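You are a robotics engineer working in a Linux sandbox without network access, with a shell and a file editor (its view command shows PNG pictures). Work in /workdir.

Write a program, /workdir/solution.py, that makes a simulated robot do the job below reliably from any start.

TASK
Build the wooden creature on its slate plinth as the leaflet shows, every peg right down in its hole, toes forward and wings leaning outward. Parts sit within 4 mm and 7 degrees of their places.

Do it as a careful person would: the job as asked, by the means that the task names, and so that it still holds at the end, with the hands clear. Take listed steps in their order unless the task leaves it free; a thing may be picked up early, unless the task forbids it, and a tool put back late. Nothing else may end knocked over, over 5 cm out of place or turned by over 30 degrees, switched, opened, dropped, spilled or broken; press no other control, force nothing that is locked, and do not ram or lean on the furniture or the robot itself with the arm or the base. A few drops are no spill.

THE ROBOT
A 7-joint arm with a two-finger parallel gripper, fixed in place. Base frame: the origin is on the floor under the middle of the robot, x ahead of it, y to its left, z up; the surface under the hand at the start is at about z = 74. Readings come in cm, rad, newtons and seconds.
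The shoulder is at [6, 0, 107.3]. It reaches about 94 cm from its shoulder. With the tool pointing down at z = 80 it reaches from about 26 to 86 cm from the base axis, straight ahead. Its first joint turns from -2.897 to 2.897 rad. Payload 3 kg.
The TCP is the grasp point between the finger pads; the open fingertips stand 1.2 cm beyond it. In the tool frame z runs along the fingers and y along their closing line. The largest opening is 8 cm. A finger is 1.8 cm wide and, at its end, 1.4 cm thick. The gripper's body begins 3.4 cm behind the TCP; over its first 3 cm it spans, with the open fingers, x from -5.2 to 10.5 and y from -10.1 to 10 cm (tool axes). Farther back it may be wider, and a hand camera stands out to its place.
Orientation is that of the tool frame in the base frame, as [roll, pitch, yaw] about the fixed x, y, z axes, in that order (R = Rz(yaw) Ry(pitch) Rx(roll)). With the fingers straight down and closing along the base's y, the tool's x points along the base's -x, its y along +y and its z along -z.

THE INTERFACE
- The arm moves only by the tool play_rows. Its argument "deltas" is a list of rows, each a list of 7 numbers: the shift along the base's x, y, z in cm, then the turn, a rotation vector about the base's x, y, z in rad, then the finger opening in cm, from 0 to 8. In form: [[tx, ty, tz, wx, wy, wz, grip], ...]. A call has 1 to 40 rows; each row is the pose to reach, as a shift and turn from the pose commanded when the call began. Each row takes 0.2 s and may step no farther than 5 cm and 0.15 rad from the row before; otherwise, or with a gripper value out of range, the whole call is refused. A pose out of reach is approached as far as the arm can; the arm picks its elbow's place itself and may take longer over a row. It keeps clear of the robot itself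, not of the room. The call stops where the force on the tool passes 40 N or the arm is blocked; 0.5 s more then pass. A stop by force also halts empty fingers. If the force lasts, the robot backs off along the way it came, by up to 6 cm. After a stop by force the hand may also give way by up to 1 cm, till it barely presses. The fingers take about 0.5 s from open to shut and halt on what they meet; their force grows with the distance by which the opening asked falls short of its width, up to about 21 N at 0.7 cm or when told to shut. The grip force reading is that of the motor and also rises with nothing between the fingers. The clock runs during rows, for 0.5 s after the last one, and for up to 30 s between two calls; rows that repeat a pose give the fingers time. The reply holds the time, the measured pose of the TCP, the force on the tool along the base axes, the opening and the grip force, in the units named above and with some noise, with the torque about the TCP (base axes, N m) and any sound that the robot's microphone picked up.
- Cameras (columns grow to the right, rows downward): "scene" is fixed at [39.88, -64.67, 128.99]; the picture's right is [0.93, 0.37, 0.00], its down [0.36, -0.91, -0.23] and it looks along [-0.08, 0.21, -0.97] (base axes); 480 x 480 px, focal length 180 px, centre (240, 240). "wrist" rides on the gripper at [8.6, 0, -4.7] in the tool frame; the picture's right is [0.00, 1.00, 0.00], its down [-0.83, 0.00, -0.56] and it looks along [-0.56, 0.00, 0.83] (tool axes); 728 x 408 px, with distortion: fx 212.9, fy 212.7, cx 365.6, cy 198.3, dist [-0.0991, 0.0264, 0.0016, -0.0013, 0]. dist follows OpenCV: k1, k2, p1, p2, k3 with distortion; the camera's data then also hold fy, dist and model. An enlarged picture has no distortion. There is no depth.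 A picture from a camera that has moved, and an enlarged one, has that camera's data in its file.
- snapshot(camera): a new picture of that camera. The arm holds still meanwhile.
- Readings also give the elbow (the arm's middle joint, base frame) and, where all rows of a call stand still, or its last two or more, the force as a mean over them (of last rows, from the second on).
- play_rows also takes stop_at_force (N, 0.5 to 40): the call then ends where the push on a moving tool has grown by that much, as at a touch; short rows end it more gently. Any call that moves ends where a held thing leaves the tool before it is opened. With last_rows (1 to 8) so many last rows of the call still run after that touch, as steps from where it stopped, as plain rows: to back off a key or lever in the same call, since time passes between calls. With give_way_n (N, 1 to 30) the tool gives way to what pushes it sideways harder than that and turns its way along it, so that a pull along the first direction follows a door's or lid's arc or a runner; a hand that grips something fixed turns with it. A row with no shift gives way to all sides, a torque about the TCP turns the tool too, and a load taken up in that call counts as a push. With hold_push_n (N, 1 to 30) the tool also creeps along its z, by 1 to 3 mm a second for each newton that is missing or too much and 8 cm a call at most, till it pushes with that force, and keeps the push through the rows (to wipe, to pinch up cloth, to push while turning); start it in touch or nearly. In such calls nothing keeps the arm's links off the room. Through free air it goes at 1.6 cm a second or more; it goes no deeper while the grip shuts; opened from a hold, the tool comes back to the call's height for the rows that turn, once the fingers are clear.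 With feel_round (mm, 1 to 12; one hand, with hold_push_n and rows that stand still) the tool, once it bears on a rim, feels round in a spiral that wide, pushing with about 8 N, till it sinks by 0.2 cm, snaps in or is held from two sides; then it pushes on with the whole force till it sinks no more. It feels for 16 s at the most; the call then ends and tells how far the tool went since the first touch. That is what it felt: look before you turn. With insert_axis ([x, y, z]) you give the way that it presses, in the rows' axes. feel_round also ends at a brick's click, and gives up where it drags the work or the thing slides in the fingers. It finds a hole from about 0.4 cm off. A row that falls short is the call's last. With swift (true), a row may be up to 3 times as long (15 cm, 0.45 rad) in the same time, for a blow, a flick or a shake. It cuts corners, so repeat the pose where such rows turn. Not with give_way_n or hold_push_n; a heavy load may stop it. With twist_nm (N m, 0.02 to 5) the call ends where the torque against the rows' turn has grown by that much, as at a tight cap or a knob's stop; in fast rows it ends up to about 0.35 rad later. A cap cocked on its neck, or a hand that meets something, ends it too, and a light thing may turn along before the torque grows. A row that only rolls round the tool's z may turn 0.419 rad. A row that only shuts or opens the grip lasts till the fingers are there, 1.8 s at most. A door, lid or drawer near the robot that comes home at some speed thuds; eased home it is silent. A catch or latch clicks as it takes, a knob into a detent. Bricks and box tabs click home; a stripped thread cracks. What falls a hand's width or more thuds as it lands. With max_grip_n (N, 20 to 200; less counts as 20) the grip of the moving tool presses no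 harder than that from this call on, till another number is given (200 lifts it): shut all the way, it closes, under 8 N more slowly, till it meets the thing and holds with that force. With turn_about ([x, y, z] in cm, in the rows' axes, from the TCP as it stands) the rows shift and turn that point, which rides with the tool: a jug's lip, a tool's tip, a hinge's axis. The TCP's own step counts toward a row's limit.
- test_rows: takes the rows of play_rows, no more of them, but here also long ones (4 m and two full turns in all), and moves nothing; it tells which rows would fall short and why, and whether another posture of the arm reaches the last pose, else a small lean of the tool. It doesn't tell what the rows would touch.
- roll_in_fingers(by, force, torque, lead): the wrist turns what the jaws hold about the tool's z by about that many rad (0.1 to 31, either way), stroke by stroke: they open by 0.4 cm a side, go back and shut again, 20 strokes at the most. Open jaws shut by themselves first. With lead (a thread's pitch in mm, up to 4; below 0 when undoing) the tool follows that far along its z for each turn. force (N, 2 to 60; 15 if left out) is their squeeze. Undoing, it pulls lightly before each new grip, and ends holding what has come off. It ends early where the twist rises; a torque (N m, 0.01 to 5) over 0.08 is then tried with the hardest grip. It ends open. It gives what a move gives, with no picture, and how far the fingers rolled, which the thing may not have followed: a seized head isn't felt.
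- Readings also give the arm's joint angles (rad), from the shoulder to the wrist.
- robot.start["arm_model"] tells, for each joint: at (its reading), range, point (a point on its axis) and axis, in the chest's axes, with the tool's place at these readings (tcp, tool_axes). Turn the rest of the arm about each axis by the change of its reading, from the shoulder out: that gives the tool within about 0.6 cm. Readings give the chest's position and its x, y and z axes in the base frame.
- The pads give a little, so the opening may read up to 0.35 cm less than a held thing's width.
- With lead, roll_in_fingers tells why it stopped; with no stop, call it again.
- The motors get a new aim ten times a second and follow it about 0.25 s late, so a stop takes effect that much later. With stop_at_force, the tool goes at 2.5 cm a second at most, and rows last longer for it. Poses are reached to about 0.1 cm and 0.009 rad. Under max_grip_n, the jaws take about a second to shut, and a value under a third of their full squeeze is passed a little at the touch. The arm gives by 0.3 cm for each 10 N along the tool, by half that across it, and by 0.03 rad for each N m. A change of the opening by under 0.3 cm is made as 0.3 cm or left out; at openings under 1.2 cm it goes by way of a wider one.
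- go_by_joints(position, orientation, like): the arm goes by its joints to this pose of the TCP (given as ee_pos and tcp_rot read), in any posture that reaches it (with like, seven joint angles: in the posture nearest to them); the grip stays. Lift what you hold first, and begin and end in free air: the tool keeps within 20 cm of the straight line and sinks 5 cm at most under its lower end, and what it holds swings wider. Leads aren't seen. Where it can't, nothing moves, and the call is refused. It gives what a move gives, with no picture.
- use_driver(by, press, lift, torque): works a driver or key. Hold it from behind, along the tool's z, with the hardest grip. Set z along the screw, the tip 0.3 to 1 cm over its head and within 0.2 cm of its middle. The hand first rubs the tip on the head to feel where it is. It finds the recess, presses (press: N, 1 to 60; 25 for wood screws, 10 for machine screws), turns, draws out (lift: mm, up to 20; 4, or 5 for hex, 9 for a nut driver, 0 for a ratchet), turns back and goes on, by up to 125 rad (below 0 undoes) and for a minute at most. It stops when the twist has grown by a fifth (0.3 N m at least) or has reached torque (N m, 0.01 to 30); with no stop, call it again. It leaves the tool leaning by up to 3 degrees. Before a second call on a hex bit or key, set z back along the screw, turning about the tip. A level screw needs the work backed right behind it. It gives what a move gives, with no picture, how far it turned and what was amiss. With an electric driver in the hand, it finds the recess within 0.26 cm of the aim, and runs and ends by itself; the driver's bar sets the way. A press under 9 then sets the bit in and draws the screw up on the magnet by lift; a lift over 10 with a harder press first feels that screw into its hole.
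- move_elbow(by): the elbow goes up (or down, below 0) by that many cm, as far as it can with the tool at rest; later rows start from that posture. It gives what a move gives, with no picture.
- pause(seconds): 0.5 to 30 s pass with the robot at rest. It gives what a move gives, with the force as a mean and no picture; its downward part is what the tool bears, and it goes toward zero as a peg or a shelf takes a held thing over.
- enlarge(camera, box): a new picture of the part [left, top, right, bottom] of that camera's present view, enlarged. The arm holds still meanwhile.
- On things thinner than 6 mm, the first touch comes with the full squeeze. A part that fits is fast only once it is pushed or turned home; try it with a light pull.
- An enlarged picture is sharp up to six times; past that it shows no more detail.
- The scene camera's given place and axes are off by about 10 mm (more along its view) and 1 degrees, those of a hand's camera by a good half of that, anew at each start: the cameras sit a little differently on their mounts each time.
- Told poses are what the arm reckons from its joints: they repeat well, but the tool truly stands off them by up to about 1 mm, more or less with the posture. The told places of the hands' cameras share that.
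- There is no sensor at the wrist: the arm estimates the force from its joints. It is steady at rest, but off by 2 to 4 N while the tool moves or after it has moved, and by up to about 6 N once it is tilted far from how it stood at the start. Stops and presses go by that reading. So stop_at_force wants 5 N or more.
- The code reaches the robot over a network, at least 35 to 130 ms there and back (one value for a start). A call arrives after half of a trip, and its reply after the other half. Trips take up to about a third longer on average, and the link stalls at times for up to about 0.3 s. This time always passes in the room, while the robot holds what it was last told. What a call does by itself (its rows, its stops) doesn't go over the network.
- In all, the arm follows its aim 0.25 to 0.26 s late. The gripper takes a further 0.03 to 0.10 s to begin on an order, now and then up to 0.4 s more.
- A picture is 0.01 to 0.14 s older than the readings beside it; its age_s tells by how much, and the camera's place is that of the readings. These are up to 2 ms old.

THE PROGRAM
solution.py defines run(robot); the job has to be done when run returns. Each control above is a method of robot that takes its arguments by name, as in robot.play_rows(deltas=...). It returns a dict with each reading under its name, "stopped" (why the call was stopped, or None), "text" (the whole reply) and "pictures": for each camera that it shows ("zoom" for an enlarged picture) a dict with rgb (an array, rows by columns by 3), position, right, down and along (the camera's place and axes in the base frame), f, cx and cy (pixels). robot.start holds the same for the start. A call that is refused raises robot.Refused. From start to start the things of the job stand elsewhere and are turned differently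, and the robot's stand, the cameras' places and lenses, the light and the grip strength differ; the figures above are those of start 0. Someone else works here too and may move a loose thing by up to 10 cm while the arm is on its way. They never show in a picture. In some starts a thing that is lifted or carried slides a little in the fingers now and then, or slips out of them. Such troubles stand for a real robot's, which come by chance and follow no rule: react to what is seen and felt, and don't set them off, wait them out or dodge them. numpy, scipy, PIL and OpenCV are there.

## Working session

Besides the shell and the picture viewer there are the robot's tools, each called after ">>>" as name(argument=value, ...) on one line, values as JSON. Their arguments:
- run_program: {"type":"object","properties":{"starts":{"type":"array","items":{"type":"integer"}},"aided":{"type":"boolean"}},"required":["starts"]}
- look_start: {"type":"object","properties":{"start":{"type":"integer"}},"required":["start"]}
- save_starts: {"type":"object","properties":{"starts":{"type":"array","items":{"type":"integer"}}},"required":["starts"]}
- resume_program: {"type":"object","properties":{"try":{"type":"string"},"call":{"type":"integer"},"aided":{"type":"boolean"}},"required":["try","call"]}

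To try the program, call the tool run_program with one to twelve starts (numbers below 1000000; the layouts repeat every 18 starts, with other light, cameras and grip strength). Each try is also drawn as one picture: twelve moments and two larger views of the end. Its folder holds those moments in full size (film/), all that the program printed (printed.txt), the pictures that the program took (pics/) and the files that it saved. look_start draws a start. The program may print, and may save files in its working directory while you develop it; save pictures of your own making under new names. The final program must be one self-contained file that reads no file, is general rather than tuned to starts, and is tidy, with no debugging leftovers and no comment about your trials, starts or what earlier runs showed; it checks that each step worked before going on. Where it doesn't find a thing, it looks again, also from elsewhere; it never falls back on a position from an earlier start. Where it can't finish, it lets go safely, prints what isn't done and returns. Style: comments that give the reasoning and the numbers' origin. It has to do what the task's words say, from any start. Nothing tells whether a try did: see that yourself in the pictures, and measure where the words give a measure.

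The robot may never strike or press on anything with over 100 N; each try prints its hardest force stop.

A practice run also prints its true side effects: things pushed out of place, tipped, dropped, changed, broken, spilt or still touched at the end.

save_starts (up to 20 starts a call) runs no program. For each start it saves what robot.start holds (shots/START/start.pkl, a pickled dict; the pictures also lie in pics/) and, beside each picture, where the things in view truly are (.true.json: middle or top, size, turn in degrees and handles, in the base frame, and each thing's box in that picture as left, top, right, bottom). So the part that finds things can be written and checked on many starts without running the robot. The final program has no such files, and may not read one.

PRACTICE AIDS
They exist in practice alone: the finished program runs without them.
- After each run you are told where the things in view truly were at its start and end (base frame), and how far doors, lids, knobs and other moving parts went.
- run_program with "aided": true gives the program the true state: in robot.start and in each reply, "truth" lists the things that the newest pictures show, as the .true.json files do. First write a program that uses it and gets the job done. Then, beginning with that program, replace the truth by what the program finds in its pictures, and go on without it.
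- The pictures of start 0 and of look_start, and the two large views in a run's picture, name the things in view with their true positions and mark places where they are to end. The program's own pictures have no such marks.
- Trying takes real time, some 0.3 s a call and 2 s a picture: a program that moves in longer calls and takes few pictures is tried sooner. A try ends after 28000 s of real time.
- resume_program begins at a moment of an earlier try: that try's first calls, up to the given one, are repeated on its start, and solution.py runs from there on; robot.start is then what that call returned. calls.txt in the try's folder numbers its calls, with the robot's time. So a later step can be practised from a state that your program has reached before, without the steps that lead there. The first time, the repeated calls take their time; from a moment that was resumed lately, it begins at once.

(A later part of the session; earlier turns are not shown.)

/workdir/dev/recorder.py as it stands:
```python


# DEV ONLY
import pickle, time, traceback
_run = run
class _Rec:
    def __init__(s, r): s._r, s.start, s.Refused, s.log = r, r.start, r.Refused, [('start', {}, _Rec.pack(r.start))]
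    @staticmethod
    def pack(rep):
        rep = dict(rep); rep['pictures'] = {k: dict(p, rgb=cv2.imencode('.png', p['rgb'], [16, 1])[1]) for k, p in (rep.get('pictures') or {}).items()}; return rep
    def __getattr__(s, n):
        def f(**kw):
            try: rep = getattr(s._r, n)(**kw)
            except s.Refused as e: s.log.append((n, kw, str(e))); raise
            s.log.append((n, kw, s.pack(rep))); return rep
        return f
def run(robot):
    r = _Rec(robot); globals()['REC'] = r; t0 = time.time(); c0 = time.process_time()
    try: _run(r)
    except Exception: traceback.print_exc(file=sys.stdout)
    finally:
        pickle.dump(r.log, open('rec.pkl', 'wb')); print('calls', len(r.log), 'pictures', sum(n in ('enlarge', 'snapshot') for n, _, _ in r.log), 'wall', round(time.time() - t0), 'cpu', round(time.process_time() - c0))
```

```bash
cd /workdir && ls dev dev/src runs && cat dev/build.sh && wc -l dev/src/*.py && cat dev/src/00* dev/src/10_geometry.py
```

```text
dev:
b1.py
b2.py
base.py
build.sh
cal0.py
cal1.py
colours.py
fb.py
fit_Hf1.pkl
fit_Hf2.pkl
fit_Hh1.pkl
fit_Hh2.pkl
fit_Hhorn1.pkl
fit_Hhorn2.pkl
fit_Hneck.pkl
fit_Horange.pkl
fit_Hred.pkl
fit_Htail.pkl
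fit_Hw1.pkl
fit_Hw2.pkl
fit_body.pkl
fit_fleg.pkl
fit_head.pkl
fit_hleg.pkl
fit_horn.pkl
fit_neck.pkl
fit_neck2.pkl
fit_orange.pkl
fit_red.pkl
fit_ruff.pkl
fit_tail.pkl
fit_wing.pkl
he3.npy
layouts.pkl
lib.py
m1.py
mont.py
params0.py
pt1.py
recorder.py
rect.py
scene0.png
scene1.png
sf2.py
sf3.py
sf4.py
sf5.py
sf6.py
shapefit.py
sheet.py
src
sv.py
t.png
truths.py
truths.txt
truths2.py
wrist0.png
wrist1.png

dev/src:
10_geometry.py
20_models.py
30_vision.py
40_planning.py
50_arm.py
60_workshop.py
90_run.py

runs:
002_start1
003_start0
004_start3
005_start3
006_start3
008_start3
009_start3
010_start3
011_start3
012_start0
012_start1
012_start10
012_start3
#!/bin/bash
# build.sh [final]
cd /workdir; cat dev/src/*.py > solution.py
if [ "$1" != final ]; then cat dev/recorder.py >> solution.py; [ -n "$1" ] && cat "$1" >> solution.py; fi
python -c "import ast;ast.parse(open('solution.py').read())" && wc -l solution.py
  254 dev/src/10_geometry.py
  177 dev/src/20_models.py
  356 dev/src/30_vision.py
  230 dev/src/40_planning.py
  202 dev/src/50_arm.py
  144 dev/src/60_workshop.py
    4 dev/src/90_run.py
 1367 total
"""Builds the wooden creature on its slate plinth, in the order of the leaflet.

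Every part has a measured model. The wrist camera is calibrated on the plinth, the parts are
found by colour and their models are fitted to the pictures' edges. For each part a grasp is
chosen that is clear of everything both where it lies and where it goes; if there is none, the
part is first stood in its holder on the parts board or laid down anew. Its place in the fingers
is measured before it is set in, and its seat is checked afterwards.

Units: cm, rad, N. Poses are 4 x 4 matrices. A part's own frame has x toward the creature's nose,
y to its left and z up, and its origin is where the part bears on the one below it.
"""
import functools
import itertools
import sys

import cv2
import numpy as np
from scipy.optimize import least_squares
from scipy.spatial import ConvexHull
from scipy.spatial.transform import Rotation

EX, EY, EZ = np.eye(3)


class Trouble(Exception):
    """A step did not work; the caller may try it another way."""


# ---------------------------------------------------------------------------- geometry

def unit(v):
    v = np.asarray(v, float)
    return v / np.maximum(np.linalg.norm(v, axis=-1, keepdims=True), 1e-12)


def turn(vector):
    return cv2.Rodrigues(np.asarray(vector, float))[0]


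def turn_vector(R):
    return Rotation.from_matrix(R).as_rotvec()


def turn_onto(a, b):
    """The shortest turn that takes direction a onto direction b."""
    axis = np.cross(a, b)
    if np.linalg.norm(axis) < 1e-9:
        axis = np.cross(a, np.eye(3)[np.argmin(np.abs(a))])
    return turn(unit(axis) * np.arccos(np.clip(np.dot(unit(a), unit(b)), -1, 1)))


def level(azimuth):
    return np.array([np.cos(azimuth), np.sin(azimuth), 0])


def pose(p=(0, 0, 0), R=np.eye(3)):
    T = np.eye(4)
    T[:3, :3], T[:3, 3] = R, p
    return T


def inverse(T):
    return pose(-T[:3, :3].T @ T[:3, 3], T[:3, :3].T)


def carry(T, points):
    return np.asarray(points) @ T[:3, :3].T + T[:3, 3]


def shifted(T, by):
    return pose(T[:3, 3] + by, T[:3, :3])


def turned_about(T, R, centre):
    return pose(centre + R @ (T[:3, 3] - centre), R @ T[:3, :3])


def heading(T):
    return np.arctan2(T[1, 0], T[0, 0])


def between(A, B, t):
    R = turn(t * turn_vector(B[:3, :3] @ A[:3, :3].T)) @ A[:3, :3]
    return pose(A[:3, 3] + t * (B[:3, 3] - A[:3, 3]), R)


def apart(A, B):
    """Distance and angle between two poses."""
    cosine = ((A[:3, :3] * B[:3, :3]).sum() - 1) / 2
    return np.linalg.norm(A[:3, 3] - B[:3, 3]), np.arccos(np.clip(cosine, -1, 1))


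def convex_pieces(outline):
    """Cuts a counter-clockwise polygon into convex ones; gives lists of its corner numbers."""
    def left(a, b, c):
        (ux, uy), (vx, vy) = outline[b] - outline[a], outline[c] - outline[a]
        return ux * vy - uy * vx

    def split(ring):
        n = len(ring)
        hollow = [k for k in range(n) if left(ring[k - 1], ring[k], ring[(k + 1) % n]) < -1e-9]
        if not hollow:
            return [ring]
        ring = ring[hollow[0]:] + ring[:hollow[0]]
        a = ring[0]
        for k in sorted(range(2, n - 1), key=lambda k: np.linalg.norm(outline[ring[k]] - outline[a])):
            b = ring[k]
            inward = left(a, ring[1], b) > 0 or left(ring[-1], a, b) > 0
            crossed = any(left(a, b, c) * left(a, b, d) < 0 and left(c, d, a) * left(c, d, b) < 0
                          for c, d in zip(ring, ring[1:] + [a]))
            if inward and not crossed:
                return split(ring[:k + 1]) + split(ring[k:] + [a])
        return [ring]
    return split(list(range(len(outline))))


def rectangle(length, width, z, x=0.0, y=0.0):
    return np.array([[x + sx * length / 2, y + sy * width / 2, z]
                     for sx, sy in ((1, -1), (1, 1), (-1, 1), (-1, -1))])


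def circle(radius, z, x=0.0, y=0.0, n=20):
    a = np.arange(n) * 2 * np.pi / n
    return np.c_[x + radius * np.cos(a), y + radius * np.sin(a), np.full(n, z)]


def section(x, half, low, high, bevel=None):
    """A cross-section at x: a rectangle, or an octagon with its corners cut by bevel = (across, up)."""
    side = [(half, low), (half, high)]
    if bevel:
        side = [(half - bevel[0], low), (half, low + bevel[1]), (half, high - bevel[1]), (half - bevel[0], high)]
    return np.array([(x, y, z) for y, z in side] + [(x, -y, z) for y, z in side[::-1]])


def thinned(points, step):
    return points[np.unique(np.round(points / step), axis=0, return_index=True)[1]]


class Shape:
    """A rigid thing: convex pieces (to draw it and to hide things) and the edges that show.

    An edge is an OUTLINE, seen where one of its two faces is turned away from the camera, a RIM,
    where a face meets a dark hole, or a SEAM, where a peg leaves the painted wood.
    """
    OUTLINE, RIM, SEAM = range(3)

    def __init__(self, name, colour):
        self.name, self.colour, self.pieces, self.edges, self.peg_length = name, colour, [], [], 0.0

    def _edge(self, a, b, n1, n2, kind, colour, rounding=0.0):
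        self.edges.append((a, b, n1, n2, kind, colour or self.colour, rounding))

    def loft(self, rings, colour=None, rounding=0.0, pieces=None):
        """A solid through rings of corresponding corners, each counter-clockwise about the way on."""
        rings = np.asarray(rings, float)
        ahead = np.roll(rings, -1, 1)
        sides = unit(np.cross(ahead[1:] - rings[:-1], rings[1:] - ahead[:-1]))
        caps = unit(np.cross(rings, ahead).sum(1))
        faces = np.concatenate([-caps[:1, None] + 0 * sides[:1], sides, caps[-1:, None] + 0 * sides[:1]])
        for i, k in np.ndindex(rings.shape[:2]):
            self._edge(rings[i, k], ahead[i, k], faces[i, k], faces[i + 1, k], self.OUTLINE, colour, rounding)
            if i:
                self._edge(rings[i - 1, k], rings[i, k], faces[i, k - 1], faces[i, k], self.OUTLINE, colour, rounding)
        for corners in pieces or [slice(None)]:
            self.pieces.append((rings[:, corners].reshape(-1, 3), colour or self.colour))
        return self

    def box(self, xs, ys, zs, colour=None):
        return self.loft([rectangle(np.ptp(xs), np.ptp(ys), z, np.mean(xs), np.mean(ys)) for z in zs], colour)

    def plate(self, outline, thickness, colour=None, lean=0.0):
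        """A counter-clockwise (x, z) outline sawn from a board; lean is its shift in y per cm of height."""
        outline = np.asarray(outline, float)
        x, z = outline.T
        rings = [np.c_[x, side * thickness / 2 + lean * z, z] for side in (1, -1)]
        return self.loft(rings, colour, 0.08, convex_pieces(outline))

    def peg(self, length, width, root, tip, x=0.0):
        """A square peg from height root to height tip; its end is chamfered by 0.18 over 0.25 cm."""
        rings = [rectangle(length, width, root, x), rectangle(length, width, tip - np.sign(tip - root) * 0.25, x),
                 rectangle(length - 0.36, width - 0.36, tip, x)]
        self.loft(rings if tip > root else rings[::-1], "peg")
        for a, b in zip(rings[0], np.roll(rings[0], -1, 0)):
            self._edge(a, b, unit(np.cross(b - a, EZ)), np.sign(root - tip) * EZ, self.SEAM, "peg")
        return self

    def hole(self, ring):
        for a, b in zip(ring, np.roll(ring, -1, 0)):
            self._edge(a, b, EZ, unit(np.cross(EZ, b - a)), self.RIM, None)
        return self

    def done(self, step=0.15, pale=None):
        """Samples the edges and works out the pieces' planes. pale(x, z) tells where teal gives way to cream."""
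        a, b, n1, n2, kind, colour, rounding = map(np.array, zip(*self.edges))
        counts = np.ceil(np.linalg.norm(b - a, axis=1) / step).astype(int)
        k = np.repeat(np.arange(len(a)), counts)
        t = np.concatenate([(np.arange(n) + 0.5) / n for n in counts])[:, None]
        at, colour = a[k] + t * (b - a)[k], colour[k]
        if pale:
            colour = np.where(pale(at[:, 0], at[:, 2]) & (colour == "teal"), "any", colour)
        self.samples = dict(at=at, along=unit(b - a)[k], n1=n1[k], n2=n2[k], kind=kind[k], colour=colour,
                            rounding=rounding[k])
        self.hulls = [ConvexHull(p) for p, _ in self.pieces]
        self.planes = [np.unique(h.equations.round(5), axis=0) for h in self.hulls]
        self.corners = np.vstack([p for p, _ in self.pieces])
        self.middle = (self.corners.min(0) + self.corners.max(0)) / 2
        self.radius = np.linalg.norm(self.corners - self.middle, axis=1).max()
        cones = np.array([[*h.points[k], h.points.mean(0)] for h in self.hulls for k in h.simplices])
        self.centre_of_mass = np.average(cones.mean(1), 0, np.abs(np.linalg.det(cones[:, :3] - cones[:, 3:])))
        return self

    @functools.lru_cache(maxsize=None)
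    def skin(self, step):
        """Points on the surface, about a step apart."""
        points = []
        for hull in self.hulls:
            for corners in hull.points[hull.simplices]:
                n = int(1.5 * np.linalg.norm(corners - np.roll(corners, 1, 0), axis=1).max() / step) + 1
                i, j = np.triu_indices(n + 1)
                points.append(np.c_[i, j - i, n - j] / n @ corners)
        return np.vstack([self.corners, thinned(np.vstack(points), step)])

    def resting(self, down):
        """The way down once the shape is laid on a flat top with about that side down."""
        planes = ConvexHull(self.corners).equations
        height = -(planes[:, :3] @ self.centre_of_mass + planes[:, 3])
        for _ in range(4):      # it topples from facet to facet of its hull, toward the one below its weight
            down = planes[np.argmax(planes[:, :3] @ down / height), :3]
        return down

    def hides(self, eye, points, slack=0.03):
        """Which points are hidden from the eye by this shape (all in its own frame)."""
        hidden = np.zeros(len(points), bool)
        for planes in self.planes:
            d0 = points @ planes[:, :3].T + planes[:, 3] + slack
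            d1 = planes[:, :3] @ eye + planes[:, 3] + slack
            t = d0 / np.where(np.abs(d0 - d1) < 1e-9, 1e-9, d0 - d1)
            enter = np.where(d0 > 0, np.where(d1 > 0, 2, t), 0).max(1)
            leave = np.where((d0 <= 0) & (d1 > 0), t, 1).min(1)
            hidden |= enter < leave
        return hidden


class Thing:
    """A shape and where it is. A part that is built in has its seat; a holder has the part that it takes."""

    def __init__(self, shape, T, takes=()):
        self.shape, self.T, self.takes, self.seat = shape, T, takes, None

    @property
    def middle(self):
        return carry(self.T, self.shape.middle)

cat: 'dev/src/00*': No such file or directory
```

```bash
cd /workdir && cat dev/src/20_models.py
```

```text
# ---------------------------------------------------------------------------- the kit, as measured in close-ups

TABLE, MAT, PLINTH_HEIGHT = 74.0, 74.6, 2.6
PLAY = 0.08                     # a hole is so much wider than its peg
LEAN = 0.286                    # a wing leans outward by 16 degrees from its peg


def part(shape, rests, pinches, peg_length=0.0, pale=None):
    """Adds how a part may lie (ways down, the usual ones first) and where it may be pinched.

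    A pinch is a point, the closing line through it and a cost: 0 for broad parallel faces.
    """
    shape.done(pale=pale)
    shape.peg_length, shape.pinches = peg_length, pinches
    settled = [shape.resting(down) for down in rests]
    shape.rests = [s if s @ down > 0.7 else down for s, down in zip(settled, rests)]
    return shape


def raised(degrees):
    """The x axis, raised toward z."""
    return turn(-np.radians(degrees) * EY) @ EX


def wing(name, side):
    shape = Shape(name, "purple").plate(
        [(-1.26, 0), (1.28, 0), (1.4, 1.89), (0.91, 4.36), (-0.09, 6.5), (-2.3, 7.7), (-5.32, 7.88), (-4.29, 6.4),
         (-4.67, 5.04), (-3.28, 4.7), (-3.18, 3.23), (-1.89, 2.8), (-1.29, 1.28)], 0.6, lean=side * LEAN)
    normal = unit(EY - side * LEAN * EZ)
    return part(shape.peg(1.8, 0.6, 0, -1.8), (EY, -EY),
                [((x, side * LEAN * z, z), line, cost) for x, z, line, cost in (
                    (-0.2, 4.2, normal, 0), (-1.0, 5.6, normal, 0), (0, 0.9, EX, 0.6), (-1.1, 3.9, raised(7), 0.8))], 1.8)


def crest(name, colour, outline, peg):
    height = outline[4][1]
    return part(Shape(name, colour).plate(outline, 0.68).peg(peg, 0.68, 0, -1.8), (EY, -EY),
                [((-0.1, 0, 0.42 * height), EY, 0), ((-0.05, 0, 0.25 * height), raised(6), 1)], 1.8)


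def ruff_ring(z):
    """Twelve lobes, each traced by four corners."""
    return circle(1, z, n=48) * np.c_[np.tile([[2.61], [2.52], [2.3], [2.52]], (12, 2)), np.ones(48)]


def body():
    shape = Shape("body", "teal").loft([section(*s, bevel=(0.5, 0.69)) for s in (
        (-6.89, 2.35, 1.74, 3.24), (-6.53, 2.56, 0.92, 4.15), (-5.68, 2.78, 0.21, 5), (-4.08, 2.8, 0, 5),
        (5.76, 2.8, 0, 5), (6.38, 2.6, 0.43, 4.42), (6.89, 2.5, 1.37, 3.73))])
    for length, width, x, y in ((1.4, 1.2, 4.35, 0), (1.8, 0.6, 1.45, 1.6), (1.8, 0.6, 1.45, -1.6),
                                (1.4, 0.7, -0.56, 0), (0.9, 0.7, -2.71, 0), (1.2, 1.0, -4.65, 0)):
        shape.hole(rectangle(length + PLAY, width + PLAY, 5, x, y))
    return part(shape, (-EZ, EZ, EY, -EY), [((0.1, 0, 3.3), EY, 0), ((0.1, 0, 1.7), EY, 0.3), ((0.1, 1.3, 2.5), EZ, 0.5),
                                            ((0.1, -1.3, 2.5), EZ, 0.5)],
                1.1, lambda x, z: (x > 6) & (z < 4) | (z < 1.2) & (x > -4))


def head():
    shape = Shape("head", "teal").loft([section(x - HEAD_HOLE, *s) for x, *s in (
        (-3.39, 1.19, 0.7, 2.63), (-2.79, 1.9, 0, 3.4), (-0.12, 1.9, 0, 3.4), (2.91, 1.19, 0.21, 2.01),
        (3.39, 0.89, 0.6, 1.51))], rounding=0.08)
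    for y in (-1.05, 1.05):
        shape.hole(circle(0.44, 3.4, HORN_X, y))
    return part(shape, (-EZ, EZ, EY, -EY, -EX),
                [((-1.1 - HEAD_HOLE, 0, 1.9), EY, 0), ((-1.1 - HEAD_HOLE, 0, 1.7), EZ, 0.3),
                 ((-HEAD_HOLE, 0, 1.1), EX, 1)], 1.2, lambda x, z: (x + HEAD_HOLE > -0.3) & (z < 0.9))


HEAD_HOLE = -1.45               # the hole under the head, from the head's middle
HORN_X = -1.81 - HEAD_HOLE
BODY_X = 0.0                    # the body's middle over the plinth's

FRONT_LEG = part(
    Shape("front leg", "teal").plate([(-1, 0), (1.6, 0), (1.4, 0.7), (0.6, 1), (0.5, 2), (0.92, 3.4), (1, 4.6),
                                      (-1.38, 4.6), (-1.4, 3.8), (-1, 2.4), (-1.1, 1)], 1.4)
    .peg(1, 1, 0, -1.2).peg(1, 1, 4.6, 5.7, -0.2), (EY, -EY, -EZ, EZ, EX, -EX),
    [((-0.2, 0, 4.1), raised(-2), 0.1), ((-0.2, 0, 3.9), EY, 0), ((-0.2, 0, 5.1), EX, 0.5), ((-0.2, 0, 5.1), EY, 0.5)],
    1.2, lambda x, z: (x > 0.3) & (z < 0.65))
HIND_LEG = part(
    Shape("hind leg", "teal").plate([(-1.2, 0), (2.15, 0), (1.9, 0.73), (0.4, 0.93), (0.3, 1.7), (1.4, 2.73),
                                     (1.8, 3.8), (1.6, 4.6), (-2, 4.6), (-2.3, 3.65), (-2.1, 2.6), (-1.33, 1.62),
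                                     (-1.4, 0.8)], 1.4)
    .peg(1.6, 1, 0, -1.2).peg(1.6, 1, 4.6, 5.7, -0.2), (EY, -EY, -EZ, EZ, EX, -EX),
    [((-0.25, 0, 3.65), raised(13), 0.4), ((-0.27, 0, 3.7), raised(-18), 0.4), ((-0.2, 0, 3.8), EY, 0),
     ((-0.2, 0, 5.1), EX, 0.3), ((-0.2, 0, 5.1), EY, 0.2)], 1.2, lambda x, z: (x > 0.7) & (z < 0.65))
NECK = part(
    Shape("neck", "teal").loft([rectangle(2.6, 2.43, 0), rectangle(2.64, 2.5, 1.55, 0.85),
                                rectangle(2.25, 2.15, 3.2, 1.58)], rounding=0.15)
    .peg(1.4, 1.2, 0, -1.8).peg(1, 1, 3.2, 5.2, 1.6), (EY, -EY, -EZ, EZ, EX, -EX),
    [((1.6, 0, 4.1), EX, 0), ((1.6, 0, 4.1), EY, 0.2), ((0.8, 0, 1.3), EY, 0.4), ((0.85, 0, 1.5), raised(-29), 0.6)],
    1.8, lambda x, z: x - 0.43 * z > 0.6)
TAIL = part(
    Shape("tail", "teal").plate([(-1.3, 0), (0.83, 0), (0.23, 1.21), (-1.66, 1.56), (-2.83, 2.19), (-3.32, 3.3),
                                 (-4.6, 3.0), (-4.06, 1.51), (-2.74, 0.36)], 1.2)
    .plate([(-4.6, 3.2), (-3.35, 3.25), (-2.1, 4.96), (-3.06, 5.15), (-2.65, 6.99), (-3.79, 6.35), (-4.51, 8.05),
            (-4.99, 6.33), (-6.13, 7.05), (-5.57, 5.19), (-6.63, 5.32), (-5.64, 3.58)], 1.2, "orange")
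    .peg(1.2, 1, 0, -1.8), (EY, -EY),
    [((-0.5, 0, 0.8), EY, 0), ((-1.8, 0, 1.0), EY, 0.2), ((-3.7, 0, 2.5), raised(22), 1)], 1.8)
RED_CREST = crest("red crest", "red", [(-0.98, 0), (0.98, 0), (0.8, 1.33), (0.04, 2.48), (-0.86, 3.18), (-1.17, 1.38)], 1.4)
ORANGE_CREST = crest("orange crest", "orange",
                     [(-0.73, 0), (0.73, 0), (0.66, 0.92), (0.06, 1.73), (-0.61, 2.2), (-0.81, 1.06)], 0.9)
LEFT_WING, RIGHT_WING = wing("left wing", 1), wing("right wing", -1)
HORN = part(
    Shape("horn", "cream").loft([circle(r, z) for r, z in ((0.73, 0), (0.73, 1.2), (0.43, 2.55), (0.15, 3.5))])
    .loft([circle(r, z) for r, z in ((0.11, -1.3), (0.4, -0.9), (0.4, 0))]), (-EY,), [((0, 0, 0.6), EX, 0)], 1.3)
RUFF = part(Shape("ruff", "yellow").loft([ruff_ring(0), ruff_ring(0.8)]).hole(rectangle(1.06, 1.06, 0.8)), (-EZ,),
            [((0, 0, 0.4), EY, 0), ((0, 0, 0.4), EX, 0)], 2.0)
BODY, HEAD = body(), head()

PLINTH = Shape("plinth", "any").box((-8.5, 8.5), (-4.8, 4.8), (-PLINTH_HEIGHT, 0))
for hole_length, hole_x, hole_y in ((1, 4, 1.5), (1, 4, -1.5), (1.6, -3.4, 1.5), (1.6, -3.4, -1.5)):
    PLINTH.hole(rectangle(hole_length + PLAY, 1 + PLAY, 0, hole_x, hole_y))
PLINTH.done()

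# The leaflet's steps. A seat is a part, what bears it, and its place on that.
STEPS = [
    [(FRONT_LEG, PLINTH, (4, 1.5, 0)), (FRONT_LEG, PLINTH, (4, -1.5, 0))],
    [(HIND_LEG, PLINTH, (-3.4, 1.5, 0)), (HIND_LEG, PLINTH, (-3.4, -1.5, 0))],
    [(BODY, PLINTH, (BODY_X, 0, 4.6))],
    [(RED_CREST, BODY, (-0.56, 0, 5))],
    [(ORANGE_CREST, BODY, (-2.71, 0, 5))],
    [(TAIL, BODY, (-4.65, 0, 5))],
    [(NECK, BODY, (4.35, 0, 5))],
    [(LEFT_WING, BODY, (1.45, 1.6, 5)), (RIGHT_WING, BODY, (1.45, -1.6, 5))],
    [(RUFF, NECK, (1.6, 0, 3.2))],
    [(HEAD, NECK, (1.6, 0, 4.0))],
    [(HORN, HEAD, (HORN_X, 1.05, 3.4)), (HORN, HEAD, (HORN_X, -1.05, 3.4))],
]
KIT = [seat[0] for step in STEPS for seat in step]


def holder(length, width, height, round_hole=False):
    """A block on the board whose top, like a seat, is at its origin."""
    shape = Shape("holder", "holder").box((-length / 2, length / 2), (-width / 2, width / 2), (-height, 0))
    shape.hole(circle(0.44, 0) if round_hole else rectangle(length - 1.5, width - 1.1, 0))
    return shape.done()


def board_fittings(board):
    """The holders of the parts board. Its frame is on the mat, under the middle of the plinth's place."""
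    return [Thing(holder(*size), board @ pose((x, y, size[2])), takes) for takes, size, places in (
        ((FRONT_LEG,), (2.57, 2.18, 1.2), ((14.5, -6.5), (22, -6.5))),
        ((HIND_LEG,), (3.17, 2.18, 1.2), ((-15, -6.5), (-23.5, -6.5))),
        ((LEFT_WING, RIGHT_WING), (3.38, 1.77, 1.8), ((-27, -16.5), (29.5, -16.5))),
        ((HORN,), (1.97, 1.97, 1.3, True), ((32.5, 2.5), (30.5, -6.5))),
        ((NECK,), (2.98, 2.38, 1.8), ((16, -16.5),)),
        ((TAIL,), (2.77, 2.18, 1.8), ((-13, -16.5),)),
        ((RED_CREST,), (2.97, 1.88, 1.8), ((-32, -6.5),)),
        ((ORANGE_CREST,), (2.47, 1.88, 1.8), ((-32.5, 2.5),)),
        ((RUFF,), (2.6, 2.6, 0.9), ((25.5, 2.5),))) for x, y in places]


BOARD_X, BOARD_Y = (-38, 38), (-22.5, 7.5)
BOARD = (Shape("board", "grey").box(BOARD_X, BOARD_Y, (TABLE - MAT, 0))
         .box((-37.9, -36.7), (-13.5, -1.5), (0, 1.8), "holder").box((36.7, 37.9), (-13.5, -1.5), (0, 1.8), "holder")
         .done(1.0))
# The leaflet leans against the wall behind the board. Beyond the board's ends stand other things.
SURROUNDINGS = (Shape("surroundings", "any")
                .loft([rectangle(44, 40, -0.6, 4.7, -45), rectangle(44, 21, 26.5, 4.7, -54.5)])
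                .box((-90, 90), (-70, -46), (-0.6, 90)).box((-90, -44.5), (-14, 12), (-0.6, 4.5))
                .box((-90, -37), (-46, -27.5), (-0.6, 3)).box((48, 90), (-46, -20), (-0.6, 12)).done(10.0))

# The gripper in the tool frame; a finger's y starts at its pad's face.
PAD_X, PAD_Z = 0.9, (-0.5, 1.2)
FINGER = (Shape("finger", "any").box((-PAD_X, PAD_X), (0, 1.4), PAD_Z)
          .loft([rectangle(2.1, 0.9, -2.1, 0, 1.95), rectangle(1.8, 0.6, -0.5, 0, 1.1)])
          .box((-1.05, 1.05), (1.2, 2.4), (-3.4, -2.1)).done(1.0))
HAND = (Shape("hand", "any").box((-2, 2), (-10.1, 10.1), (-10.8, -3.4)).box((-5.2, -2), (-1.5, 1.5), (-8.1, -4.3))
        .box((7.1, 10.5), (-1.3, 1.3), (-8.1, -4.8)).box((2, 7.7), (-1.3, 1.3), (-10, -6))
        .box((-7.3, 7.3), (-7.3, 7.3), (-16, -11)).done(5.0))
PALM = Shape("palm", "any").box((-2, 2), (-10.1, 10.1), (-10.8, -3.4)).done(5.0)


def finger_poses(opening):
    return pose((0, opening / 2, 0)), pose((0, -opening / 2, 0), turn(np.pi * EZ))
```

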